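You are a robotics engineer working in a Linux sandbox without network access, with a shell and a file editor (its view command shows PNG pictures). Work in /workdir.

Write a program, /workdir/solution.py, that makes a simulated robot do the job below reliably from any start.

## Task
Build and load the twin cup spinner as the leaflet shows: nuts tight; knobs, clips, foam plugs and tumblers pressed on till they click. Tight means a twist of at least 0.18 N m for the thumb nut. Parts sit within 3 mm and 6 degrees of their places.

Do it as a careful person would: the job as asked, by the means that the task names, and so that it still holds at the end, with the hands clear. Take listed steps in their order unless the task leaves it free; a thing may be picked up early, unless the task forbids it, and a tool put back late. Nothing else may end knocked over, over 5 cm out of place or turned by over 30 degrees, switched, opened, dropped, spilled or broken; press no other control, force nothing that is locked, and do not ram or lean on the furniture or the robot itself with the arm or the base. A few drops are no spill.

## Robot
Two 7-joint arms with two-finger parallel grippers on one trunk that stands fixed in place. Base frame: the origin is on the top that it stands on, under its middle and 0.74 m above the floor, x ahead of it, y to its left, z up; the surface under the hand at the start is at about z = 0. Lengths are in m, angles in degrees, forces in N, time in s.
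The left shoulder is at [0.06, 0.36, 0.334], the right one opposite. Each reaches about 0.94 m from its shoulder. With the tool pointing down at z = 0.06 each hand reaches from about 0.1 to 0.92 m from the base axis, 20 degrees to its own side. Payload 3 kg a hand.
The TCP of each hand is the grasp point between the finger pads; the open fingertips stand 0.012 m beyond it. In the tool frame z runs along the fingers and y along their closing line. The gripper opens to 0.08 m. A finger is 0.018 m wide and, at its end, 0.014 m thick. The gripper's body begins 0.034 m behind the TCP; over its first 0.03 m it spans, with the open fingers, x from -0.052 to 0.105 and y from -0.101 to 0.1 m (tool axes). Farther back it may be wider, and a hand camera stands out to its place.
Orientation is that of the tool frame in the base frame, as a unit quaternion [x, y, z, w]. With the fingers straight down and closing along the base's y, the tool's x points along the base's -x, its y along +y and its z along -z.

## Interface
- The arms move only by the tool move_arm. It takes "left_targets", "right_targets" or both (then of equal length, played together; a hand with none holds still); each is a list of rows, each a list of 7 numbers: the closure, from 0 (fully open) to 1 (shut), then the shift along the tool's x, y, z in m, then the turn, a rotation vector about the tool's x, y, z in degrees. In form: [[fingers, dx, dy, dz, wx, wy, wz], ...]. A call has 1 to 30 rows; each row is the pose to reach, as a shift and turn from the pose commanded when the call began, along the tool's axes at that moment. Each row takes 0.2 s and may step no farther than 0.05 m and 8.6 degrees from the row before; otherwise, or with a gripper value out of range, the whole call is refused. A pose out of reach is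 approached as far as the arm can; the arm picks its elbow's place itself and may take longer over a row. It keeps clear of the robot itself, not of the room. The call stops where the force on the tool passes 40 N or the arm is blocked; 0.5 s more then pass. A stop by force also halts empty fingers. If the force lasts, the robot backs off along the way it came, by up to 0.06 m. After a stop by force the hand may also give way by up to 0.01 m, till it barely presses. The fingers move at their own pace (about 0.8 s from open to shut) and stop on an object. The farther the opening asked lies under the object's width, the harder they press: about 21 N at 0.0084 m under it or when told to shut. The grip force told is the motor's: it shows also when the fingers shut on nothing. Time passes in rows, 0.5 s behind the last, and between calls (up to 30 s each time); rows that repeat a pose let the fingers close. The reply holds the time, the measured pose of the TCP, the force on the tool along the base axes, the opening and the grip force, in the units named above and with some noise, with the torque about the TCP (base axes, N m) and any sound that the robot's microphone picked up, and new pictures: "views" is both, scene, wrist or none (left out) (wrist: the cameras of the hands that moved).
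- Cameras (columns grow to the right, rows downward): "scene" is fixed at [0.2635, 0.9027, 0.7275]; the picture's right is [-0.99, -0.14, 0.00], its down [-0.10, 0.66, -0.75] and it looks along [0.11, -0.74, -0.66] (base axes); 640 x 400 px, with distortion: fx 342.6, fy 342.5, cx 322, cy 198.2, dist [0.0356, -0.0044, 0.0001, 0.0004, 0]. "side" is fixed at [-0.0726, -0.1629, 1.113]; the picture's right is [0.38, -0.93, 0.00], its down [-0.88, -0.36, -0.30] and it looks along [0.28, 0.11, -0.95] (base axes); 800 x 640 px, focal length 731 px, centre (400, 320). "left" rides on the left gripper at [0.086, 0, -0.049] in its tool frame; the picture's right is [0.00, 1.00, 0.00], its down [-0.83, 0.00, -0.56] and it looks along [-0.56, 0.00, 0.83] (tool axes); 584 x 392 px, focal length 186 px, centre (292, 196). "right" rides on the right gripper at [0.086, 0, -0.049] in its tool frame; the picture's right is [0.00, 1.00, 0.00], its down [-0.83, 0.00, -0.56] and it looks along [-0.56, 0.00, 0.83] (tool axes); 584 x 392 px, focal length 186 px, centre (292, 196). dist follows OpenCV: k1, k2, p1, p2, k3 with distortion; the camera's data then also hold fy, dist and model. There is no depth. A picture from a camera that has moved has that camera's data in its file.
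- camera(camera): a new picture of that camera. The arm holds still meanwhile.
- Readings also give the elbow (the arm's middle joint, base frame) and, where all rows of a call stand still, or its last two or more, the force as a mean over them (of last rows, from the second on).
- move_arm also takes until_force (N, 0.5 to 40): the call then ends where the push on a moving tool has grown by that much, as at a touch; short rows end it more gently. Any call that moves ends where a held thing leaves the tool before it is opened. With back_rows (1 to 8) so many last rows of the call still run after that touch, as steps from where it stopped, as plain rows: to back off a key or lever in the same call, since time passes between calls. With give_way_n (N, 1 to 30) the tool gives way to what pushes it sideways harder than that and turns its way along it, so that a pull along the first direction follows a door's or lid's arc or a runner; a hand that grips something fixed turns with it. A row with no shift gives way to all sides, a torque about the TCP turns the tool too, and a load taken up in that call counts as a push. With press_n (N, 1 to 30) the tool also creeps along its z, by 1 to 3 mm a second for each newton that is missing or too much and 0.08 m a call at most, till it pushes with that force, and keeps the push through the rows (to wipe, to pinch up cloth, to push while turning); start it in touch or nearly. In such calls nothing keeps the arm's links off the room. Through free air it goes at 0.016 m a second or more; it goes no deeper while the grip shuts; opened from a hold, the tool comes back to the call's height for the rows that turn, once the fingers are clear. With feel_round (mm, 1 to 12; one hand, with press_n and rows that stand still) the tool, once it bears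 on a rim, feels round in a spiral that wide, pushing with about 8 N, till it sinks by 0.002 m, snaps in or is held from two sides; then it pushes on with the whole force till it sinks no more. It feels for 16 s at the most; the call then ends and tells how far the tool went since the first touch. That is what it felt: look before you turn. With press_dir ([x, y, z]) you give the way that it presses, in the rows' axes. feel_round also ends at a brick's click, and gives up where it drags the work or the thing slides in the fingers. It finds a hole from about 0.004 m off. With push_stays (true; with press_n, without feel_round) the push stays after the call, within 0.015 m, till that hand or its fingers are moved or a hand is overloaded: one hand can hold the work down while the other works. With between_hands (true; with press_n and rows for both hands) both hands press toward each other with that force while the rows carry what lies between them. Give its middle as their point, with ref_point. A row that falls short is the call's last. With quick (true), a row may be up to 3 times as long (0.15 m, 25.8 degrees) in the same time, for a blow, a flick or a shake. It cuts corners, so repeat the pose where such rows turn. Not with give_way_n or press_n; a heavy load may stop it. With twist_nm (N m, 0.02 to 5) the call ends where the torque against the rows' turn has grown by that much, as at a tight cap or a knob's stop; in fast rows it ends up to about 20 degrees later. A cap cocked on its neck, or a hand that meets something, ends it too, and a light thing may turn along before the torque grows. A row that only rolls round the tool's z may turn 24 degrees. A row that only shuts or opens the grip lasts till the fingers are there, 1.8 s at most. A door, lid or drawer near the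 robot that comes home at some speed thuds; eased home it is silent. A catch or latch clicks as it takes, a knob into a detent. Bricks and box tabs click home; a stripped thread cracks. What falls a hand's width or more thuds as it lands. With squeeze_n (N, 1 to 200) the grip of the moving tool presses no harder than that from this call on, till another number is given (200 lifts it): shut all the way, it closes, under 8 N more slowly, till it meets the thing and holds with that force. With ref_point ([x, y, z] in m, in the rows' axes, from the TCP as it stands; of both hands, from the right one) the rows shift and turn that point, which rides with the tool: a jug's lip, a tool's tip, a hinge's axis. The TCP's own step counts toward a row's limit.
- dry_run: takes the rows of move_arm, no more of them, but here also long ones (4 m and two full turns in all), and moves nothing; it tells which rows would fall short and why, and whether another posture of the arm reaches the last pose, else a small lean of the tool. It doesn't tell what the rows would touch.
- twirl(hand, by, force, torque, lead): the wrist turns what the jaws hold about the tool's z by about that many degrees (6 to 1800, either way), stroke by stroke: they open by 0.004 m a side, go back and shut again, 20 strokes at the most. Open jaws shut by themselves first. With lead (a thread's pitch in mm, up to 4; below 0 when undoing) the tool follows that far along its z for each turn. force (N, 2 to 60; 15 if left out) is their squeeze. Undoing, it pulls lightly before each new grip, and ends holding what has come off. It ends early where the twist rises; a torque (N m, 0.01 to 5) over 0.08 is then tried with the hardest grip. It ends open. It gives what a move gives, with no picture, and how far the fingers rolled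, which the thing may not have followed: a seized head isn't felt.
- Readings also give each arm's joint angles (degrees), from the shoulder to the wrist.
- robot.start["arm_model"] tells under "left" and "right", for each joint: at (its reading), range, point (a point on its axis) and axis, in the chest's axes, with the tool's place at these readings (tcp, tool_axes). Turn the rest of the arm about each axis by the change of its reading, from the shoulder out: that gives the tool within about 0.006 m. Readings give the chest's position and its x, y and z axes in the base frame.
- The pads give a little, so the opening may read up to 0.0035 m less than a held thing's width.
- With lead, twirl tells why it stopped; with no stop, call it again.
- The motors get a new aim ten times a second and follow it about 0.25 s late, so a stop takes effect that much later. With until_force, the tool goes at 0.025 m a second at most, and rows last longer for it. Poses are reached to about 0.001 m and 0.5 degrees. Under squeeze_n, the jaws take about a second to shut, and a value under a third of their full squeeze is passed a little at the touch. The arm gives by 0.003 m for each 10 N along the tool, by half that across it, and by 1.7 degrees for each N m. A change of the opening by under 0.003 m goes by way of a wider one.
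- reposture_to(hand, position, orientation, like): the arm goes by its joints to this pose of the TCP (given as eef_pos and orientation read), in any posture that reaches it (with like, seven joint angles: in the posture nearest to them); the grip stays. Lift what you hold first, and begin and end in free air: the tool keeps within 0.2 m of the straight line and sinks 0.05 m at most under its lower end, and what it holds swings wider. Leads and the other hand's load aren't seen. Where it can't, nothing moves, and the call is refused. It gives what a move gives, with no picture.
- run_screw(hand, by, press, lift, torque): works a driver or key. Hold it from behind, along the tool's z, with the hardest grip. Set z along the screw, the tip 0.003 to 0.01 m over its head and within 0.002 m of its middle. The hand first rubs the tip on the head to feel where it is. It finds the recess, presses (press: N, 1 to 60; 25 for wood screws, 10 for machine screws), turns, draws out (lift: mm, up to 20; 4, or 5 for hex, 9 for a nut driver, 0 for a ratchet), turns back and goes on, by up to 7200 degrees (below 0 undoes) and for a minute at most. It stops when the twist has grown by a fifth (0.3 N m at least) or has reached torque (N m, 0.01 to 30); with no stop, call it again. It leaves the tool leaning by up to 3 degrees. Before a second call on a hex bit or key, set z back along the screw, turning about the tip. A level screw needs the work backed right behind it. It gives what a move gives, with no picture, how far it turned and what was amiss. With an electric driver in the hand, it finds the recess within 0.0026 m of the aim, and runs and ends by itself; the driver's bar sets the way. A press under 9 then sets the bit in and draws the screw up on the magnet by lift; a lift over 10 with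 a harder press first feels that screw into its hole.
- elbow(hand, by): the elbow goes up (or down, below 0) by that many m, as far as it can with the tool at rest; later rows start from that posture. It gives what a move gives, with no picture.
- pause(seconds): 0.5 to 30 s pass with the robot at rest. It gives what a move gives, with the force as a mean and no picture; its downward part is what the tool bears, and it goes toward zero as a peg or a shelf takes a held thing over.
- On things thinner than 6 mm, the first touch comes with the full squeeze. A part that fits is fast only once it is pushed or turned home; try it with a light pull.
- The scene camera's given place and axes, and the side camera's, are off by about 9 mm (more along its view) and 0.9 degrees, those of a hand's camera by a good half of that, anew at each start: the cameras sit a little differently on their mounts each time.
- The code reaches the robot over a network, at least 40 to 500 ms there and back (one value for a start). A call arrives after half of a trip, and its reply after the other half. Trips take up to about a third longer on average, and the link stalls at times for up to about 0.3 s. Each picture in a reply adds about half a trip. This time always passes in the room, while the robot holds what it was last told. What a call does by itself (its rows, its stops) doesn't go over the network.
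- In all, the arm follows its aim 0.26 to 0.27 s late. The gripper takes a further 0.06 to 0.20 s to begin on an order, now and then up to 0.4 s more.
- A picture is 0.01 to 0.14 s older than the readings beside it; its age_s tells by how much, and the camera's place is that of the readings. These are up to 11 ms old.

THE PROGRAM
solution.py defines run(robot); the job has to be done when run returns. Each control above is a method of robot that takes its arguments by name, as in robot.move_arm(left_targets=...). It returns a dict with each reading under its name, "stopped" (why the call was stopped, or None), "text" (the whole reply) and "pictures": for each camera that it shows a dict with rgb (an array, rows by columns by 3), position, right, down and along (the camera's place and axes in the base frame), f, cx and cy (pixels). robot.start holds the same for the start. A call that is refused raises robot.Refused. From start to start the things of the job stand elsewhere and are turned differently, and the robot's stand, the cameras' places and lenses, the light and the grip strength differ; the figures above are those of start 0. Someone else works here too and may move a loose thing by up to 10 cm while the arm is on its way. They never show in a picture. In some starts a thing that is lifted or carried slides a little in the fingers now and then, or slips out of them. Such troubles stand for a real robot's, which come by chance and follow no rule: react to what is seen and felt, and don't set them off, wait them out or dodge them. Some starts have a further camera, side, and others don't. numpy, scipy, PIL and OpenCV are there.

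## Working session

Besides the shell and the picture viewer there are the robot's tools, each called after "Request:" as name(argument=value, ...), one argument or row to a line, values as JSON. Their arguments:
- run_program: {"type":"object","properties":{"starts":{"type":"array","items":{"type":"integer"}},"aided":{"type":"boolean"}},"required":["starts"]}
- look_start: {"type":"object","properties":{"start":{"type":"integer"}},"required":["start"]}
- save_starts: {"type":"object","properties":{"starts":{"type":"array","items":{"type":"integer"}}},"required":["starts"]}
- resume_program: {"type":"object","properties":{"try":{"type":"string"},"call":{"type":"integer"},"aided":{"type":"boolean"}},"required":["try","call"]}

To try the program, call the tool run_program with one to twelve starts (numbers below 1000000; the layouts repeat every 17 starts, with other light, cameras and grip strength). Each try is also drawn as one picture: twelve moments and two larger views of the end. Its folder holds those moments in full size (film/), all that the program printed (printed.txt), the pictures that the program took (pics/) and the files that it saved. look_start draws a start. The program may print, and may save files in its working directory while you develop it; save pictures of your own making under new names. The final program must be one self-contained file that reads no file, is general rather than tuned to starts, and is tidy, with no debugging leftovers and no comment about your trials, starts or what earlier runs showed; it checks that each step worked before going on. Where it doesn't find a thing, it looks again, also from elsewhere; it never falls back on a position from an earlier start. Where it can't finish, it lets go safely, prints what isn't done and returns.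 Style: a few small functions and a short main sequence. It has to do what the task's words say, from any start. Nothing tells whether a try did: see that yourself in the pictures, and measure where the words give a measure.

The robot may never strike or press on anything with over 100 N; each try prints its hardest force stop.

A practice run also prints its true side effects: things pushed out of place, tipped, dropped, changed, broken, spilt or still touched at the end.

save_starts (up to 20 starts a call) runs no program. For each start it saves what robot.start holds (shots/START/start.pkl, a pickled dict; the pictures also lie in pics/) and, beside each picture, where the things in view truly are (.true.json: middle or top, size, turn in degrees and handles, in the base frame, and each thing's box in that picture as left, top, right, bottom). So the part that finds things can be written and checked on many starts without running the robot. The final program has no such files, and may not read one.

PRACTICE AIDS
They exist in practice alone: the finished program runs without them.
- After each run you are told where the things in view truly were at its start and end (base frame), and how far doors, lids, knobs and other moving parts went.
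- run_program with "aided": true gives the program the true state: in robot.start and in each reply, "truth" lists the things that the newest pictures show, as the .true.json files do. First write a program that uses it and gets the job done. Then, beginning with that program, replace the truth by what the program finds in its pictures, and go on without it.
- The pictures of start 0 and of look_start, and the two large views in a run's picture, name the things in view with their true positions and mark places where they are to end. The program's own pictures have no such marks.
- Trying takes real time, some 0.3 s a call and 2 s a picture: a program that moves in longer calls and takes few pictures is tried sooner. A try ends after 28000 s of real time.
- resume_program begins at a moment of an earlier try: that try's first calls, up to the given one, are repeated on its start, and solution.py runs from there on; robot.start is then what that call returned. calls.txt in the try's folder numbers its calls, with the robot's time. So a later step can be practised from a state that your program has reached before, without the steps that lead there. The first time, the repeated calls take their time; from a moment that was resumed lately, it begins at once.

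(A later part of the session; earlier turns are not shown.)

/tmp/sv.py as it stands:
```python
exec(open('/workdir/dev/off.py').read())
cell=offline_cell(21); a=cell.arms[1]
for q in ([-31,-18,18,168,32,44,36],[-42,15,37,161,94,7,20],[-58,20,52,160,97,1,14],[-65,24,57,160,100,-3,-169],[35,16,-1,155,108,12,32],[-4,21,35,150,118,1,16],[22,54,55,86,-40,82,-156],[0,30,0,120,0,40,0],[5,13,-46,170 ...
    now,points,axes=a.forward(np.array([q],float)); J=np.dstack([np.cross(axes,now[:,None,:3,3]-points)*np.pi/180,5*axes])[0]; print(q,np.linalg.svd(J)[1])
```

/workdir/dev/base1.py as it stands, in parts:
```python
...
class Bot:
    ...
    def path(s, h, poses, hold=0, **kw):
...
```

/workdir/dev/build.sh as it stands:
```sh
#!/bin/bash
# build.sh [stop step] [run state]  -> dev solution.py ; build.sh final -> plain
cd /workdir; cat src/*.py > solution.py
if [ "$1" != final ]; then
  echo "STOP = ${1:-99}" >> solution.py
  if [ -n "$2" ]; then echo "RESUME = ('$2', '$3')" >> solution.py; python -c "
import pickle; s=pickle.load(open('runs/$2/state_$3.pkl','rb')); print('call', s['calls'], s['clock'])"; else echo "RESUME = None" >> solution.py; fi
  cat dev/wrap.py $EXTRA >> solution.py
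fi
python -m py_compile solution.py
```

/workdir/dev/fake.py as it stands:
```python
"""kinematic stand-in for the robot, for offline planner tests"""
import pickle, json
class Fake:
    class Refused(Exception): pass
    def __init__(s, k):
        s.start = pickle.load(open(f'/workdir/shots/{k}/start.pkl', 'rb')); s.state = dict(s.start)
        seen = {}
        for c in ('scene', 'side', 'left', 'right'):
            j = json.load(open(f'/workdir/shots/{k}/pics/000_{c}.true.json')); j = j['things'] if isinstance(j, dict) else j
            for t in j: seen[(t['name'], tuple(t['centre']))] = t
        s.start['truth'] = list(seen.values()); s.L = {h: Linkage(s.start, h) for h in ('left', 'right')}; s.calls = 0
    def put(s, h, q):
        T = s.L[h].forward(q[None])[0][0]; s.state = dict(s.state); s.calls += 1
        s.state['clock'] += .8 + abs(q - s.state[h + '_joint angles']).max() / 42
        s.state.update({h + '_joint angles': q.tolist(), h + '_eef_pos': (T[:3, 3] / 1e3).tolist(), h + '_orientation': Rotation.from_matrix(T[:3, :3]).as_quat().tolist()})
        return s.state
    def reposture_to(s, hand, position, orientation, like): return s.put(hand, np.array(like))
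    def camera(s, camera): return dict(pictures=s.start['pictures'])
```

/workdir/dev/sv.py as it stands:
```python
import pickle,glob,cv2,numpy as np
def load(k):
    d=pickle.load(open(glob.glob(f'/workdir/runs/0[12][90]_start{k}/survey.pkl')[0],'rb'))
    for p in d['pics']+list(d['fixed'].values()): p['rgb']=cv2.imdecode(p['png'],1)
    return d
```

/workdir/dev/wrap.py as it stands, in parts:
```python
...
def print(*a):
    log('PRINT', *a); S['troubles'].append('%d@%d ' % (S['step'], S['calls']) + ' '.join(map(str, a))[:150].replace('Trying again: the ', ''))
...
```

```bash
cd /workdir; cat src/80_skills.py
```

```text
# ---------------------------------------------------------------- handling the parts

def misfit(part, first, second):
    """How far (mm) and by what angle two poses of a part differ; a round part's own turn doesn't count."""
    step = inv(first) @ second
    turn = np.degrees(np.arccos(step[2, 2].clip(-1, 1))) if part.kind.folds == ROUND else norm(turn_of(step))
    return np.array([norm(apply(step, part.shape.centre) - part.shape.centre), turn])


def others(cell, *but):
    return [part for part in cell.parts if part not in but and not part.astray]


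def refit(thing, picture, hiders, play, caution=1):
    """Fits a thing anew and returns how well, and the fit. A small change is taken up by half, a large one if plain."""
    before, trials = thing.pose, []
    for reaches, handicap in (((3, 2, 1.5), 0), ((9, 6, 4, 2.5, 1.5), 0.04 * caution)):
        trials.append((fit(thing, [picture], play, hiders, reaches) - handicap, thing.pose))
        thing.pose = before
    found, seen = max(trials, key=lambda trial: trial[0])
    if found > 0.25:
        after = raised(seen, (before - seen)[2, 3])
        thing.pose = blend(before, after, 0.5 if (misfit(thing, before, after) < 2 * caution).all() else 1)
    return found, Thing(thing.name, thing.shape, seen)


def spot(cell, part, picture):
    """Fits a loose part anew, and marks it as astray if it doesn't show."""
    before, hiders = part.pose, others(cell, part)
    score = likeness(refit(part, picture, hiders, (8, 8, 0.7, 0, 0, 8))[1], [picture], hiders)
    if score is not None and score < 0.4 * part.kind.likeness:
        part.miss(before)
        raise Trouble(f'the {part.name} is not where it was')


def locate_plate(cell, picture):
    """Fits the plate anew, and marks it as astray if it doesn't show."""
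    before = cell.plate.pose
    if 0 < refit(cell.plate, picture, others(cell), (4, 4, 0.7, 0, 0, 2), 3)[0] < 0.33:
        cell.plate.pose, cell.plate.astray = before, True
        raise Trouble('the plate is not where it was')


def imprint(picture, load):
    """The edges of a load that show plainly: their points in the tool's frame, and what to multiply the grain by."""
    seen = Thing(load.name, load.shape, load.pose)
    fit(seen, [picture], (1, 1, 1, 0, 0, 1), reaches=(4, 2))
    points, pixels, normals = picture.outline(seen.shape, seen.pose)
    pixels += picture.edge_offsets(pixels, normals, 2.5)[0][:, None] * normals
    local = apply(inv(picture.camera), points)
    local[:, :2] = (pixels - picture.middle) / picture.focal * local[:, 2:]
    plain = np.flatnonzero((picture.sample(picture.grain, pixels) * facing(normals)).real > 0.4)
    plain = plain[::len(plain) // 120 + 1]
    return apply(picture.arm.mount, local[plain]), facing(normals[plain])


def find_slide(picture, points, facings):
    """The slide in the fingers that best explains the picture; none unless one is plainly better than none."""
    def match(slides):
        pixels = picture.project(apply(picture.tool @ slides, points))
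        return (picture.sample(picture.grain, pixels) * facings).real.sum(-1) / (len(points) + 5)

    shifts = np.array([pose((x, 0, z)) for x in np.arange(-24, 24.1, 0.8) for z in np.arange(-4, 30, 0.8)])
    best, doubts = (match(np.eye(4)) + 0.15, np.eye(4)), shifts[:, :3, 3] @ picture.tool[:3, :3].T * (0.02, 0.02, 0.005)
    for pitch in np.arange(-18, 18.1, 0.75) if best[0] < 0.75 else ():
        scores = match(shifts @ pose(turn=pitch * Y)) - norm(doubts, axis=1) - 0.012 * abs(pitch)
        best = max(best, (scores.max(), shifts[scores.argmax()] @ pose(turn=pitch * Y)), key=lambda entry: entry[0])
    return best[1]


def check_hold(arm, picture):
    """Follows the load if it has slid in the fingers; if far, it has to be put down and taken anew."""
    if abs(arm.gap - arm.held_gap) > 4:
        raise Trouble(f'the {arm.load.name} has left the fingers')
    points, facings = arm.imprint
    slide = find_slide(picture, points, facings)
    arm.hold, arm.imprint = slide @ arm.hold, (apply(slide, points), facings)
    arm.load.pose = picture.tool @ arm.hold
    if norm(slide[:3, 3]) > 4 or norm(turn_of(slide)) > 4:
        arm.misses += 1
        raise Trouble(f'the {arm.load.name} has slid in the fingers')


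def approach(way):
    """Brings the hand to the start of a way, opened as far as needed if it is empty."""
    way.arm.attempts.append(way.path[3])
    if not way.arm.load:
        way.arm.jaws(way.gap)
    way.arm.go(way.posture, way.path[0])


def descend(arm, tool):
    """Goes on gently toward the work, noting the way back."""
    arm.trail.append(arm.pose)
    if not arm.slide(tool, until_force=4):
        raise Touch(f'the {arm.name} hand met something')


def back_out(arm):
    while arm.trail:
        arm.slide(arm.trail.pop())


def settle(arm, tool, direction):
    """Hops to and fro along a direction till the tool stands squarely on the line through this pose."""
    for _ in range(10):
        error = (tool - arm.pose)[:3, 3]
        along = error @ direction
        if norm(error - along * direction) < 0.5 and norm(turn_of(inv(arm.pose) @ tool)) < 0.5:
            return
        arm.checked(arm.play([pose((np.copysign(1.5, along) - along) * direction) @ tool]))


def push(arm, direction, force, seat, **options):
    """Presses along a direction till the tool sinks no more or is past its seat; tells whether a click was heard."""
    clicked = False
    for _ in range(12):
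        before = arm.pose
        rows = int(np.clip(arm.short_of(seat, direction) / (0.4 * force), 0, 22)) + 6
        reply = arm.still(rows, press_n=force, press_dir=(direction @ before[:3, :3]).tolist(), **options)
        clicked |= bool(re.search('heard:.*(snap|click)', reply['text']))
        if reply['stopped'] or arm.short_of(before, direction) > -0.7 or arm.short_of(seat, direction) < -3:
            break
    return clicked


def close_on(way):
    """Shuts the fingers on a part, which they square up, and notes how they hold it."""
    arm, part = way.arm, way.part
    arm.checked(arm.jaws(0))
    if abs(arm.gap + 0.5 - way.grasp.width) > 2:
        arm.jaws(way.gap)
        part.miss(part.pose)
        raise Trouble(f'the fingers missed the {part.name}')
    slid = inv(arm.pose) @ part.pose @ way.grasp.tool
    arm.hold = pose(slid[:3, 3] * (1, 0, 1), turn_of(slid) * Y) @ inv(way.grasp.tool)
    arm.load, arm.held_gap, arm.misses = part, arm.gap, 0
    picture = look(arm)
    part.pose = picture.tool @ arm.hold
    arm.imprint = imprint(picture, part)


def grip(cell, way):
    """Gets hold of a loose part, steering by what the hand's camera shows."""
    arm, part = way.arm, way.part
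    part.pose = way.place
    approach(way)
    for height in (22, 0):
        spot(cell, part, look(arm))
        if (misfit(part, way.place, part.pose) > (6, 8)).any():
            raise Trouble(f'the {part.name} stands elsewhere')
        try:
            descend(arm, raised(part.pose @ way.grasp.tool, height))
        except Touch:
            part.astray = True
            raise
    close_on(way)
    del arm.trail[1:]


def take(cell, way):
    grip(cell, way)
    back_out(way.arm)


def bring(cell, way, place=None):
    """Carries the load to where it meets its place on the plate, or else on the bench; returns the tool's seat."""
    arm = way.arm
    approach(way)
    for height in (22, 0, None):
        picture = look(arm)
        check_hold(arm, picture)
        if place is not None:
            locate_plate(cell, picture)
        seat = (way.path[-1] @ inv(way.grasp.tool) if place is None else cell.plate.pose @ place) @ inv(arm.hold)
        if norm((seat - way.path[-1])[:3, 3]) > 8 or norm(turn_of(inv(seat) @ way.path[-1])) > 6:
            raise Trouble(f'the way for the {way.part.name} has changed')
        if height is not None:
            descend(arm, raised(pose(way.entry) @ seat, height))
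    return seat


def release(arm, gap):
    arm.checked(arm.jaws(gap))
    arm.load.pose, arm.load = arm.pose @ arm.hold, None


def set_down(cell, way):
    """Lowers the load till the bench bears it, even if that is a little sooner than expected, and lets go."""
    arm = way.arm
    try:
        seat = bring(cell, way)
    except Touch:
        seat = way.path[-1]
        if (arm.pose - seat)[2, 3] > 35 and arm.misses < 4:
            raise
    push(arm, -Z, 3, raised(seat, -5))
    release(arm, way.gap)
    way.part.pose = pose((arm.pose - way.path[-1])[:3, 3] * (1, 1, 0)) @ way.place
    back_out(arm)


def carry(cell, cost, first, second):
    """Takes a part and sets it down, if a way for that was found."""
    if cost < np.inf:
        take(cell, first)
        set_down(cell, second)


def rub(cell, part, shifts):
    """Draws or rolls a part along one of these shifts with a light touch of the fingertips, and finds it anew."""
    arm, posture, path = plan_rub(cell, part, shifts)
    arm.jaws(1)
    arm.go(posture, path[0])
    descend(arm, raised(path[3], 6))
    push(arm, -Z, 4, path[3])
    here, part.astray = arm.pose, True
    arm.play(between(here, raised(path[-1], (here - path[-1])[2, 3]), 3, 5), until_force=12,
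             press_n=4, press_dir=(-Z @ here[:3, :3]).tolist())
    shift = (arm.pose - here)[:3, 3] * (1, 1, 0)
    part.pose, arm.trail = pose(shift / 2) @ part.pose, [pose(shift) @ path[0]]
    back_out(arm)
    seek(cell, part)


def draw_out(cell, part):
    """Draws a part that no hand can take to where there is more room, or else doubts that it lies there."""
    try:
        rub(cell, part, escapes(cell, part))
    except Trouble:
        part.miss(part.pose)
        raise


def roll_of(cell, part):
    """By how much a collar arm's shank is rolled from level, as seen from its end; zero if that doesn't show."""
    axes = part.pose[:3, :3]
    stations = [(*(side * axes[:, 1] - back * axes[:, 0] + height * Z), *(30 * axes[:2, 0]))
                for back, height in ((75, 105), (55, 125), (20, 130), (70, 170)) for side in (0, -30, 30)]
    pictures, trials = views(cell.arms, apply(part.pose, -80 * X)[0], stations, 1), [(0.45, 0)]
    for roll in range(-45, 45, 10):
        shank = Thing('shank', SHANK, part.pose @ pose(turn=roll * X))
        found = fit(shank, pictures, (2, 2, 1, 5, 0, 1), reaches=(6, 4, 2.5, 1.5), axes=axes)
        trials.append((found, turn_of(inv(part.pose) @ shank.pose)[0]))
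    return max(trials)[1]


def square(cell, part):
    """Rolls a collar arm on the bench till its shank lies level."""
    for _ in range(5):
        roll = roll_of(cell, part)
        if abs(roll) < 9:
            return
        rub(cell, part, [np.clip(0.55 * roll, -15, 15) * np.cross(Z, part.pose[:3, 0])])


def wriggle(arm, direction, force, seat):
    """Rolls a square shank that bears on its socket to and fro under a push, at several heights, till it slips in."""
    face = arm.short_of(seat, direction)
    for rise, roll in itertools.product((0, 1.4, -1.4), (3, -3)):
        if arm.short_of(seat, direction) < max(face - 6, 10):
            return
        start = raised(pose(-(face + 4) * direction) @ seat, rise)
        arm.slide(start)
        settle(arm, start, direction)
        push(arm, direction, force, seat)
        for _ in range(4):
            if arm.short_of(seat, direction) > face - 6:
                tool = turn_about(arm.pose[:3, 3], roll * direction) @ arm.pose
                arm.play([tool] * 5, press_n=force, press_dir=(direction @ arm.pose[:3, :3]).tolist())


def press_home(arm, kind, direction, seat):
    """Presses the load in, lightly at first and feeling round if it bears on a rim; tells whether it got to its depth."""
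    clicked = push(arm, direction, 4, seat)
    if kind.keyed:
        wriggle(arm, direction, 5, seat)
    stages = (kind.force, np.inf, {}), (kind.force, np.inf, {'feel_round': 4}), (2 * kind.force, 6, {})
    for force, within, options in stages[:1 if kind.keyed else 3]:
        if -3 < arm.short_of(seat, direction) < within:
            clicked |= push(arm, direction, force, seat, **options)
        least, most = (-8, 4.5) if clicked or kind.keyed else (-1.8, 1.8)
        if least < arm.short_of(seat, direction) < most and clicked >= kind.clicks:
            return True
    return False


def enter(cell, part, place):
    """Notes that a part sits in a place on the plate."""
    part.place, part.pose = place, cell.plate.pose @ place
    cell.plate.riders.append(part)


def fasten(cell, way, place):
    """Presses the load into its place on the plate and lets go once it sits there."""
    arm, part = way.arm, way.part
    if not press_home(arm, part.kind, -unit(way.entry), cell.plate.pose @ place @ inv(arm.hold)):
        if part.unsure and part.kind.ends_alike:
            arm.hold = arm.hold @ turn_about(part.shape.centre, 180 * Y)
        part.unsure |= part.kind.keyed
        raise Trouble(f'the {part.name} did not go home')
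    release(arm, way.gap)
    enter(cell, part, place)
    back_out(arm)


def mount(cell, way):
    """Brings the load to its place on the plate and fastens it."""
    place = inv(cell.plate.pose) @ way.place
    settle(way.arm, pose(way.entry) @ bring(cell, way, place), -unit(way.entry))
    way.arm.trail.append(way.arm.pose)
    fasten(cell, way, place)


def push_on(cell, way, short):
    """Grips a part that is short of its place by so much, and fastens it."""
    place = inv(cell.plate.pose) @ way.place
    approach(way)
    locate_plate(cell, look(way.arm))
    for shift in (way.entry, short * unit(way.entry)):
        way.part.pose = pose(shift) @ cell.plate.pose @ place
        descend(way.arm, way.part.pose @ way.grasp.tool)
    close_on(way)
    fasten(cell, way, place)


def seated(cell, part, picture):
    """Whether a picture shows a part in its place on the plate."""
    locate_plate(cell, picture)
    seen, hiders = Thing(part.name, part.shape, part.pose), others(cell, part)
    fit(seen, [picture], (2, 2, 2, 2, 2, 2), hiders, (4, 3, 2))
    plain = (likeness(seen, [picture], hiders) or 0) > 0.5 * part.kind.likeness
    return plain and (misfit(part, part.pose, seen.pose) < (3, 5)).all()


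def confirm(cell, part):
    """Returns a fitted part once it is seen in its place, if need be from elsewhere."""
    if seated(cell, part, look(min(cell.arms, key=lambda arm: norm(arm.pose[:3, 3] - part.centre)))):
        return part
    if any(seated(cell, part, picture) for picture in views(cell.arms, part.centre * (1, 1, 0), around(), 3)):
        return part
    cell.plate.riders.remove(part)
    part.place, part.astray = None, True
    raise Trouble(f'the {part.name} is not in its place')


def wind(start, sweep, step):
    """Tool poses that turn clockwise about the upright through the TCP."""
    return between(start, turn_about(start[:3, 3], -sweep * Z) @ start, 25, step)


def regrip(arm, start, gap):
    """Opens, swings back to the start of a stroke and shuts on the nut."""
    if arm.gap < gap - 2:
        arm.jaws(gap)
    back = between(arm.pose, start, 25, 8.3)
    arm.checked(arm.play(back + [start], [arm.closure] * len(back) + [0.8]))
    if not 22 < arm.gap < 28:
        raise Trouble('the fingers missed the nut')


def stroke(arm, start, sweep, gap):
    """Turns the nut on and lets go; tells whether it began to bind."""
    turns = wind(start, sweep, 8.3)
    reply = arm.play(turns + turns[-1:], [arm.closure] * len(turns) + [1 - gap / OPEN], start, twist_nm=0.7 * TIGHT)
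    if 'torque grew' in (reply['stopped'] or ''):
        return True
    arm.checked(reply)
    return False


def cinch(arm, start, sweep):
    """Turns the nut on in small steps; tells whether the wrist felt the twist asked for."""
    turns = [start] + wind(start, min(sweep, 40), 4.5)
    return any(arm.checked(arm.play([after], start=before)) and arm.read('torque')[2] > TIGHT
               for before, after in zip(turns, turns[1:]))


def tighten(cell, nut):
    """Runs a nut down its stud, stroke by stroke, till it is tight; now and then the arm takes up its posture anew."""
    way, sweep = plan_strokes(cell, nut, pose(-NUT_TRAVEL * Z) @ nut.pose)
    if not way:
        carry(cell, *cheapest(clearings(cell, nut.centre), 150))
        raise Trouble('no hand had room to turn the nut')
    arm, grip, binds = way.arm, inv(cell.plate.pose) @ way.place @ way.grasp.tool, False
    for count in range(int(600 * NUT_TRAVEL / sweep)):
        if count % 12 == 0:
            arm.jaws(way.gap)
            back_out(arm)
            approach(way)
            locate_plate(cell, look(arm))
            start = cell.plate.pose @ grip
            descend(arm, start)
        regrip(arm, start, way.gap)
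        if binds and cinch(arm, start, sweep):
            nut.place, nut.pose = pose(-NUT_TRAVEL * Z) @ nut.place, way.place
            return
        binds = not binds and stroke(arm, start, sweep, way.gap)
    raise Trouble('the nut does not get tight')


def hand_space():
    """Points in the plate's frame that hand and wrist take up in the usual grasps, grasp by grasp and lane by lane."""
    points = np.vstack([hand_points(40)[::9], cylinder(58, (-250, -130)).skin(45)])
    usual = [(-170, 30, -36, yaw) for yaw in (25, -10, -45)] + [(-15, 62, 15, 0), (100, 26, 15, 0)]
    usual += [(x, 50, 45, 0) for x in (-15, 40)] + [(x, 68, 55, 0) for x in (140, 200, 260)]
    tools = [pose((x, 60 * side, z), side * yaw * Z) @ pose(turn=tilt * Y) @ axes_pose(0 * Z, -np.sign(tilt) * X, -Z)
             for x, z, tilt, yaw in usual for side in (-1, 1)]
    return apply(np.array(tools), points)


HAND_SPACE = hand_space()


def crowding(cell, origin, place):
    """How much room the hands and the plate itself would lack with the plate at a place, and a cost for the way."""
    fixed = [thing for thing in cell.obstacles(cell.plate, *cell.parts) if thing.name != 'bench']
    staying = [part for part in cell.parts if part.name not in ('motor', 'bridge', 'nut')]
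    points, rim = apply(place, HAND_SPACE), clearance(apply(place, RIM)[None], cell.standing(cell.plate))
    lacks = np.maximum(np.r_[25 - clearance(points, fixed), 8 - clearance(points[:6], staying), 30 * (6 - rim)], 0)
    return lacks @ lacks / 20 + (misfit(cell.plate, origin, place) ** 2) @ (0.012, 0.3)


def dragged(plate, stud, shift):
    """Where the plate ends if a stud is drawn along so."""
    return plate.pose @ pose(shift) @ turn_about(stud, np.degrees(np.cross(stud, shift) / (RUB ** 2 + stud @ stud)))


def drags(cell, lack):
    """For each stud, the drag that lessens a lack most, if that is worth while: its cost, its way and its goal."""
    shifts = np.array(list(itertools.product(range(-36, 37, 6), range(-72, 73, 6), [0.0])))
    for stud in STUDS:
        goals = [dragged(cell.plate, stud, shift) for shift in shifts]
        lacks = np.array([lack(goal) for goal in goals])
        for k in np.argsort(lacks)[:min((lacks < lack(cell.plate.pose) - 12).sum(), 60):12]:
            holds = [grasp for yaw in (0, 45, 90, -45) for rise, pitches in ((22, (-15, 0, 15)), (25, (-30, 30)))
                     for grasp in grasps([stud + rise * Z], 6, spin(Z, yaw) @ unit(shifts[k]), pitches, cost=abs(yaw) / 3)]
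            cost, way, _ = plan_move(cell, *(Site(cell, cell.plate, holds, place) for place in (cell.plate.pose, goals[k])))
            if way:
                yield lacks[k] + 0.1 * cost, way, goals[k]
                break


def drag_plate(cell, way, goal):
    """Takes a little of the plate's weight by a stud, draws it over the bench and finds it anew."""
    arm = way.arm
    approach(way)
    locate_plate(cell, look(arm))
    descend(arm, cell.plate.pose @ way.grasp.tool)
    arm.checked(arm.jaws(0))
    before, end = arm.pose, goal @ way.grasp.tool
    for _ in range(2 if arm.gap > 3 else 0):
        here = arm.pose
        arm.play([here] * 4 + between(here, raised(end, (here - end)[2, 3]), 8, 5),
                 press_n=10, press_dir=(Z @ here[:3, :3]).tolist())
    arm.jaws(way.gap)
    shift = pose((arm.pose - before)[:3, 3] * (1, 1, 0))
    cell.plate.pose, cell.plate.astray, arm.trail = shift @ cell.plate.pose, True, [shift @ arm.trail[0]]
    back_out(arm)
    seek(cell, cell.plate)


def make_room(cell, origin):
    """Slides the bare plate a little, held by a stud, if it lies too near a base or the leaflet."""
    def lack(place):
        return crowding(cell, origin, place) + misfit(cell.plate, place, target) @ (4, 32)

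    target = min((origin @ pose((dx, dy, 0), yaw * Z) for dx, dy, yaw in itertools.product(
        range(-45, 46, 15), range(-72, 73, 12), range(-12, 13, 3))), key=lambda place: crowding(cell, origin, place))
    for _ in range(10):
        needed = crowding(cell, origin, cell.plate.pose) > 1.1 * crowding(cell, origin, target) + 10
        best = min(drags(cell, lack) if needed else (), key=lambda drag: drag[0], default=None)
        if not best:
            return
        drag_plate(cell, *best[1:])
```

```bash
cd /workdir; cat dev/wrap.py; cat /tmp/sc1.py; cat dev/p1.py dev/pf.py
```

```text
# ================= development wrapper =================
import pickle, time, traceback, builtins, glob, resource
np.set_printoptions(precision=1, suppress=True, linewidth=200, legacy='1.25')
G = globals(); LOG = open('log.txt', 'w'); LOOKS = []; S = dict(calls=0, cell=None, step=0, troubles=[], truth=None)
def log(*a): builtins.print('%d %.0f' % (S['calls'], S['cell'].reading['clock'] if S['cell'] else 0), *a, file=LOG, flush=True)
def print(*a):
    log('PRINT', *a); S['troubles'].append('%d@%d ' % (S['step'], S['calls']) + ' '.join(map(str, a))[:150].replace('Trying again: the ', ''))
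class Proxy:
    def __init__(s, r): s.r = r; s.start = r.start; s.Refused = r.Refused
    def __getattr__(s, n):
        def f(**k):
            out = getattr(s.r, n)(**k); S['calls'] += 1; S['truth'] = out.get('truth') or S['truth']
            h = re.findall('heard:.*', out.get('text', ''))
            if h or out.get('stopped'): log('  ~', n, *h, str(out.get('stopped'))[:110])
            if S.get('verbose') and n == 'move_arm' and 'press_n' in k:
                hand = 'left' if 'left_targets' in k else 'right'; rows = k[hand + '_targets']
                R = S['cell'].plate.pose; log('    >', len(rows), 'turn %.0f' % norm(rows[-1][4:]), 'at', apply(inv(R), 1000 * np.array(out[hand + '_eef_pos']))[0], 'F', np.array(out[hand + '_force']) @ R[:3, :3], 'T', (100 * np.array(out[hand + '_torque']) @ R[:3, :3]).round())
            return out
        return f
def wrap(name, before=None, after=None):
    f = G[name]
    def g(*a, **k):
        c = before(*a, **k) if before else None
        try: out = f(*a, **k)
        except Trouble:
            if after and name in ('spot', 'locate_plate'): after(c, None, *a, **k)
            raise
        if after: after(c, out, *a, **k)
        return out
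    G[name] = g
def dd(a, b): return '[%.1f %.1f %.1f/%.1f]' % (*(b - a)[:3, 3], turn_of(b @ inv(a))[2])
def tl(T): return int(round(np.degrees(np.arccos(np.clip(-T[2, 2], -1, 1))))) * (1 if T[2, 0] > 0 else -1)
def true_err(p):
    n = dict(arm='collar', plate='base plate').get(p.name.split()[-1], p.name.split()[-1]); c = p.centre
    t = [1000 * np.array(t['centre']) - c for t in S['truth'] or [] if n in t['name']]
    return 'true[%.1f %.1f %.1f]' % tuple(min(t, key=norm)) if t and min(map(norm, t)) < 110 else ''
def a_look(c, p, arm):
    cell = arm.cell; LOOKS.append(dict(call=S['calls'], arm=arm.name, tool=arm.pose, gap=arm.gap, mount=arm.mount, q=arm.posture, plate=cell.plate.pose, load=arm.load and arm.load.name, hold=arm.hold,
        parts=[(t.name, t.pose, t.place is not None, t.astray, t is arm.load) for t in cell.parts]))
wrap('look', None, a_look)
def a_spot(c, o, cell, part, pic, *a):
    s = likeness(S['seen'], [pic], others(cell, part)); log('  spot', part.name, dd(c, part.pose), 'like', s and round(s, 2), 'fit', dd(c, S['seen'].pose), true_err(part))
wrap('spot', lambda cell, part, *a: part.pose, a_spot)
wrap('locate_plate', lambda cell, *a: cell.plate.pose, lambda c, o, cell, *a: log('  plate', dd(c, cell.plate.pose), 'fit', dd(c, S['seen'].pose), 'found %.2f' % S['found'], true_err(cell.plate)))
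def a_fit(c, o, thing, *a, **k): S['found'] = o; S['fit'] = (c, thing.pose)
wrap('refit', None, lambda c, o, *a: S.update(seen=o[1]))
wrap('fit', lambda thing, *a, **k: thing.pose, a_fit)
def a_hold(c, o, arm, pic):
    pts, fa = arm.imprint; m = lambda h: (pic.sample(pic.grain, pic.project(apply(pic.tool @ h @ inv(arm.hold), pts))) * fa).real.sum() / (len(pts) + 5)
    log('  hold %d %.2f gap %.1f' % (len(pts), m(arm.hold), arm.gap), true_err(arm.load))
    if not np.allclose(c, arm.hold): M = arm.hold @ inv(c); print('slid', arm.load.name, M[:3, 3], turn_of(M)[1].round(1), 'was %.2f' % m(c))
wrap('check_hold', lambda arm, pic: arm.hold, a_hold)
wrap('likeness', None, lambda c, o, t, *a: S.update(like=(o, t.pose)))
wrap('seated', None, lambda c, o, cell, p, pic: log('  seated', o, p.name, dd(p.pose, S['like'][1]), misfit(p, p.pose, S['like'][1]), S['like'][0] and round(S['like'][0], 2), true_err(p)))
def a_push(c, o, arm, d, f, seat, **k):
    e = (seat - arm.pose)[:3, 3]; R = S['cell'].plate.pose[:3, :3]
    log('  push', f, k or '', 'left %.1f' % (e @ d), 'side', (e - d * (e @ d)) @ R, 'F', arm.read('force') @ R, 'T', (100 * arm.read('torque') @ R).round(), 'CLICK' if o else '')
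wrap('push', None, a_push)
def wy(w): return '%s %s cost %d tilt %d gap %d width %d at %s' % (w.part.name, w.arm.name, w.cost, tl(w.path[0]), w.gap, w.grasp.width, w.grasp.tool[:3, 3])
wrap('take', lambda cell, w: log('take', wy(w)), lambda c, o, cell, w: log('  taken gap %.1f' % w.arm.gap, 'grip', w.arm.read('grasp_force'), 'F', w.arm.read('force'), 'slid', (w.arm.hold @ w.grasp.tool)[:3, 3]))
wrap('mount', lambda cell, w, *a: log('mount', wy(w)), lambda c, o, cell, w, *a: log('  mounted'))
wrap('push_on', lambda cell, w, s: log('push_on', wy(w), 'short %.1f' % s))
wrap('find_stray', None, lambda c, o, cell, p, *a: log('  stray %.2f' % o[0], o[1] is not None and (apply(o[1], p.shape.centre)[0], turn_of(o[1]))))
wrap('wriggle', lambda *a: S.update(verbose=1), lambda *a: S.update(verbose=0))
wrap('set_down', lambda cell, w: log('set_down', wy(w), w.place[:3, 3]))
wrap('plan_strokes', None, lambda c, o, *a: log('strokes', o[0] and wy(o[0]), 'sweep', o[1]))
wrap('regrip', None, lambda c, o, arm, *a: LOG.write('[0.0 %.1f F%.0f]' % (arm.gap, norm(arm.read('force')))))
wrap('cinch', lambda *a: S['calls'], lambda c, o, arm, *a: log('  cinch', o, S['calls'] - c, arm.read('torque')[2].round(2).item(), 'F', arm.read('force'), arm.posture.round()))
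wrap('seek', lambda cell, p: log('seek', p.name, p.centre), lambda c, o, cell, p: log('  found', p.centre, turn_of(p.pose), true_err(p)))
wrap('look_near', None, lambda c, o, cell, *a: log('  astray', [p.name for p in cell.parts if p.astray]))
wrap('find_walls', None, lambda c, o, cell, *a: log('walls', cell.room['back'].pose[0, 3].round(), cell.room['side'].pose[1, 3].round()))
wrap('find_plate', None, lambda c, o, cell: log('plate', cell.plate.pose[:2, 3], turn_of(cell.plate.pose), true_err(cell.plate)))
wrap('calibrate', None, lambda c, o, cell, p: log('calibrated', len(p), cell.plate.pose[:3, 3], turn_of(cell.plate.pose), true_err(cell.plate), *[np.r_[(inv(CAMERA) @ a.mount)[:3, 3], turn_of(inv(CAMERA) @ a.mount)] for a in cell.arms]))
wrap('search', None, lambda c, o, shape, *a, **k: o and log('<%s %s>' % (next((n for n, v in KINDS.items() if v.shape is shape), ''), ' '.join('%.2f' % t.score for t in o))))
wrap('drag_plate', lambda cell, w, goal: log('drag', wy(w), dd(cell.plate.pose, goal)))
_slide = Arm.slide
def slide(arm, tool, *a, **k):
    q0, t0 = arm.posture, arm.pose
    try: return _slide(arm, tool, *a, **k)
    except Trouble as t:
        if 'short' in str(t):
            st = inv(arm.pose) @ tool; txt = arm.cell.robot.dry_run(**{arm.name + '_targets': [[arm.closure, *(st[:3, 3] / 1000), *turn_of(st)]]})['text']
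            log('  SHORT by', (tool - arm.pose)[:3, 3], turn_of(st), 'of', (tool - t0)[:3, 3], 'q', q0.round(), arm.posture.round(), 'F', arm.read('force'), re.sub(r'.*?\(row', '', txt)[:110])
        raise
Arm.slide = slide
_reposture = Arm.reposture
def reposture(arm, posture, tool):
    q0 = arm.posture
    try: out = _reposture(arm, posture, tool)
    except Trouble as t:
        log('  REPOSTURE stop', q0.round(), posture.round(), arm.posture.round(), arm.pose[:3, 3]); raise
    if out and abs(arm.posture - posture).max() > 10: log('  REPOSTURE off', q0.round(), posture.round(), arm.posture.round())
    return out
Arm.reposture = reposture
def state(cell):
    return dict(calls=S['calls'], step=S['step'], clock=cell.reading['clock'], start={k: v for k, v in S['start'].items() if k not in ('pictures', 'truth')}, plate=cell.plate.pose,
        room={k: (t.name, t.pose) for k, t in cell.room.items()}, parts=[(p.name, p.pose, p.place, p.astray) for p in cell.parts], arms=[(a.mount, a.home, a.closure, a.posture) for a in cell.arms])
def b_persist(cell, action, *a):
    if action.__name__ == 'install': S['step'] += 1
    pickle.dump(state(cell), open('state_%02d%s.pkl' % (S['step'], 't' if action.__name__ == 'tighten' else ''), 'wb')); pickle.dump(LOOKS, open('looks.pkl', 'wb'))
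    log('== step', S['step'], action.__name__, a[0] if a and isinstance(a[0], str) else '', 'cpu %.0f' % time.process_time())
    if S['step'] > STOP: raise KeyboardInterrupt
wrap('persist', b_persist)
def restore(cell, st):
    cell.plate.pose = st['plate']; shapes = dict(wall=Shape(Solid((8, 2000), 2000, (0, 2000))), leaflet=LEAFLET_STAND, rack=RACK)
    cell.room = {k: Thing(n, shapes[n], p) for k, (n, p) in st['room'].items()}; cell.parts = [Part(p[0]) for p in st['parts']]
    for p, (_, *v) in zip(cell.parts, st['parts']): p.pose, p.place, p.astray = v
    cell.plate.riders = [p for p in cell.parts if p.place is not None]
    for a, v in zip(cell.arms, st['arms']): a.mount, a.home, a.closure = v[:3]
import fcntl, ctypes, gc
def gated(f):
    def g(*a):
        for k in itertools.cycle(range(4)):
            lock = open('/tmp/slot%d' % k, 'w')
            try: fcntl.flock(lock, fcntl.LOCK_EX | fcntl.LOCK_NB); break
            except OSError: lock.close(); __import__('select').select([], [], [], 0.3)
        try: return f(*a)
        finally: gc.collect(); ctypes.CDLL('libc.so.6').malloc_trim(0); lock.close()
    return g
survey, seek = gated(survey), gated(seek)
final_run = run
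def run(robot):
    proxy = Proxy(robot); S['start'] = robot.start; init = Cell.__init__
    if RESUME and robot.start['clock'] > 5:
        st = pickle.load(open('/workdir/runs/%s/state_%s.pkl' % RESUME, 'rb')); S['start'] = st['start']; proxy.start = {**st['start'], **robot.start}
        builtins.print('resumed, posture off by', [abs(v[3] - robot.start[h + '_joint angles']).max().round() for v, h in zip(st['arms'], ('left', 'right')) if len(v) > 3])
        skip = max(st['step'] - 1, 0); S['calls'], S['step'] = st['calls'], skip; steps = leaflet_steps()
        def resumed(cell):
            restore(cell, st); G['leaflet_steps'] = lambda: steps
            if RESUME[1].endswith('t'):
                S['step'] += 1; persist(cell, tighten, min((p for p in cell.parts if p.place is not None), key=lambda p: norm((p.place - steps[skip][1])[:3, 3]))); del steps[0]
            del steps[:skip]
        G['survey'] = resumed; G['leaflet_steps'] = lambda: steps
        if st['step']: G['make_room'] = G['free_corners'] = lambda *a: None
    def cell_init(s, r): init(s, r); S['cell'] = s
    Cell.__init__ = cell_init
    try: final_run(proxy)
    except KeyboardInterrupt: pass
    except Exception: log(traceback.format_exc()); builtins.print(traceback.format_exc()[-500:])
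    pickle.dump(LOOKS, open('looks.pkl', 'wb'))
    builtins.print('step', S['step'], 'cpu %.0f' % time.process_time(), 'MB %d' % (resource.getrusage(0).ru_maxrss / 1e3), '|', ' | '.join(S['troubles'])[-400:])
wrap('plan_rub', None, lambda c, o, cell, p, sh: log('rub', p.name, o[0].name, 'tilt', tl(o[2][0]), 'at', o[2][3][:3, 3] - p.centre, 'by', (o[2][-1] - o[2][3])[:3, 3], 'from', p.centre))
wrap('roll_of', None, lambda c, o, cell, p: log('  roll %.0f' % o, true_err(p)))

def free_corners(cell):
    for name in ('knob', 'nut', 'clip', 'saddle', 'tray', 'motor'):
        part = next(p for p in cell.parts if p.name == name)
        try: rub(cell, part, escapes(cell, part))
        except Trouble as t: print('rub failed', name, t); recover(cell); part.astray = False
    part = next(p for p in cell.parts if p.name == 'pink arm')
    carry(cell, *cheapest(set_asides(cell, part, usable_grasps(part), part.pose, lambda place: True), 100))
    for k in range(4):
        shank = apply(part.pose, np.array([(-80., 0, 0)]))[0]; ax = part.pose[:3, 0]
        pic = view(cell.arms, shank + 105 * Z - 75 * ax, shank + 30 * ax); log('SHANK', pic and pic.project(shank[None]))
        if pic: u, v = pic.project(shank[None])[0].astype(int); cv2.imwrite('shank%d.png' % k, cv2.resize(pic.rgb[max(v - 45, 0):v + 45, u - 45:u + 45, ::-1], (300, 300), interpolation=cv2.INTER_CUBIC))
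        if k < 3: rub(cell, part, [15 * np.cross(Z, ax)])
    raise KeyboardInterrupt
exec(open('/workdir/dev/off.py').read())
for k in eval(sys.argv[1]):
    cell=offline_cell(k); t0=time.time(); out=[]; P0=cell.plate.pose
    def drag_plate(cell,way,goal): cell.plate.pose=goal
    if len(sys.argv)<3: make_room(cell,cell.plate.pose)
    fixed=[t for t in cell.obstacles(cell.plate,*cell.parts) if t.name!='bench']; staying=[p for p in cell.parts if p.name not in('motor','bridge','nut')]
    if len(sys.argv)>2: sp=apply(cell.plate.pose,hand_space()); print(clearance(sp,fixed).round(),clearance(sp[:6],staying).round())
    for name,place in leaflet_steps():
        goal=cell.plate.pose@place; entry=cell.plate.pose[:3,:3]@KINDS[name].entry; n=name.split()[-1][:3]
        for _ in range(4):
            try: a,b,final=plan_pick(cell,[p for p in cell.parts if p.name==name and p.place is None],goal,entry)
            except Trouble: out.append(n+' NONE'); p=[p for p in cell.parts if p.name==name and p.place is None][0]; break
            p=a.part; p.pose=b.place; out.append('%s %s%d %d/%d%s'%(p.name.split()[-1][:3],a.arm.name[0],a.cost+b.cost,tilt(a.path[0]),tilt(b.path[0]),'' if final else ' REL'))
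            if final: break
        else: out.append(n+' NONE4'); p=[p for p in cell.parts if p.name==name and p.place is None][0]
        p.pose=goal; p.place=place
        if name=='nut':
            w,s=plan_strokes(cell,p,pose(-6.7*Z)@goal); out[-1]+=' s%d %s%d %d'%(s,w.arm.name[0],w.cost,tilt(w.path[0])) if w else ' NOSTROKE'
    print(k%17,round(time.time()-t0),'DRAG %s %d|'%((cell.plate.pose-P0)[:2,3].round(),yaw_of(cell.plate.pose)-yaw_of(P0))+'|'.join(out),flush=True)
import sys,re
for l in sys.stdin:
    P=l.strip().split('|'); print(*[p for p in P if 'DRAG' in p],[p for p in P[1:] if 'NO' in p or 'REL' in p or re.search(r's(15|30)|[lr](1[6-9]|[23]\d)\d',p)] if len(P)>5 else '')
```

```bash
cd /workdir; dev/build.sh final && cp solution.py /tmp/final_candidate.py; cat dev/off.py | head -30; cat /tmp/g3.py | head -40
cat > solution.py <<'E'
import time, os
def run(robot):
    t0 = time.time(); c0 = robot.start['clock']; out = []
    for k in range(4):
        if os.path.exists('/tmp/stop'): break
        s = 0.003 * (1 if k % 2 else -1)
        r = robot.move_arm(left_targets=[[0, 0, 0, s * (i + 1), 0, 0, 0] for i in range(25)])
        out.append('%.0f/%.1f' % (time.time() - t0, r['clock'] - c0))
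    t1 = time.time(); robot.camera(camera='left')
    print('began', time.strftime('%H:%M:%S', time.gmtime(t0)), 'wall/sim', *out, 'picture %.1f' % (time.time() - t1))
E
rm -f /tmp/stop; (sleep 300; touch /tmp/stop) >/dev/null 2>&1 &
```

```text
"""offline helpers"""
import sys,glob,pickle,time,os
sys.path.insert(0,'/workdir/dev')
for f in sorted(glob.glob('/workdir/src/*.py')): exec(compile(open(f).read(),f,'exec'))
exec(open('/workdir/dev/fake.py').read())
import sv
from mont import mont
np.set_printoptions(precision=2,suppress=True,linewidth=170)
class Stub:
    def __init__(s,name): s.name=name; s.mount=CAMERA
def old_survey(k,cal=True):
    d=sv.load(k); arms={h:Stub(h) for h in('left','right')}; pics=[]
    for p in d['pics']:
        a=arms[p['hand']]; a.pose=p['tool']; a.gap=p['gap']; P=Picture(a,p); P.tag=p['tag']; pics.append(P)
    if cal and os.path.exists('/workdir/dev/cal.pkl'):
        c=pickle.load(open('/workdir/dev/cal.pkl','rb'))[k]
        for h in arms: arms[h].mount=c[h]
        d['plate']=c['plate']
    return d,arms,pics
SH={'spinner base plate':PLATE,'support bridge':BRIDGE,'spinner motor':MOTOR,'bearing saddle':SADDLE,'drip tray':TRAY,'pink collar arm':ARMS['pink'],'green collar arm':ARMS['green'],'speed knob':KNOB,'keeper clip':CLIP,'pink foam plug':PLUGS['pink'],'black skinny tumbler':TUMBLERS['black']}
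def true_things(truth):
    out=[]
    for t in truth:
        n=t['name']; x,y,z=1000*np.array(t['centre']); yaw=t['yaw']
        if 'collar' in n: yaw+=90 if 'pink' in n else -90
        out.append(Thing(n,SH[n],pose((x,y,27 if 'collar' in n else 0),yaw*Z)))
    return out
def yaw_of(T): return np.degrees(np.arctan2(T[1,0],T[0,0]))
def draw(P,things,k=1,crop=None,hiders=(),size=300):
    uv=np.vstack([P.outline(t.shape,t.pose,hiders)[1] for t in things]); im=(255*(P.rgb/255.)**.75).astype('u1')
import sys; sel=eval(sys.argv[1]); sys.argv=['x','y']
exec(open('/workdir/dev/dead.py').read())
for s,step in CASES[sel]:
    cell,loose,goal,entry=dead(s,step); t0=time.time(); out=[]
    for p in loose:
        p.astray=True; ok=plausible(cell,p,p.pose); out.append('plausible %s'%ok)
        if not ok and p.name=='knob': p.pose=raised(p.pose,7)
        p.astray=False
    for _ in range(6 if ok or p.name=='knob' else 0):
        a,b,final=plan_pick(cell,loose,goal,entry)
        if not a:
            part=RANDOM.choice(loose)
            try: arm,q,path=plan_rub(cell,part,escapes(cell,part)); sh=(path[-1]-path[3])[:3,3]; out.append('RUB %s %s tilt %d'%(arm.name[0],sh.round(),tilt(path[0]))); part.pose=pose(sh)@part.pose; continue
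            except Trouble as t: out.append('NONE'); break
        a.part.pose=b.place; out.append('%s %s%d w%d %d/%d>%d'%(a.part.name,a.arm.name[0],a.cost+b.cost,a.grasp.width,tilt(a.path[0]),tilt(b.path[0]),np.degrees(np.arccos(b.place[2,2].clip(-1,1)))))
        if final: out.append('DONE'); break
    print(s,step,'%ds'%(time.time()-t0),' | '.join(out),flush=True)
```

```bash
cd /workdir; export OMP_NUM_THREADS=1; (python dev/p1.py "list(range(17,34))" > /tmp/p1.out 2>&1 &) ; (python /tmp/g3.py "slice(0,None)" > /tmp/g3.out 2>&1 &)
```

```text
(no output)
```

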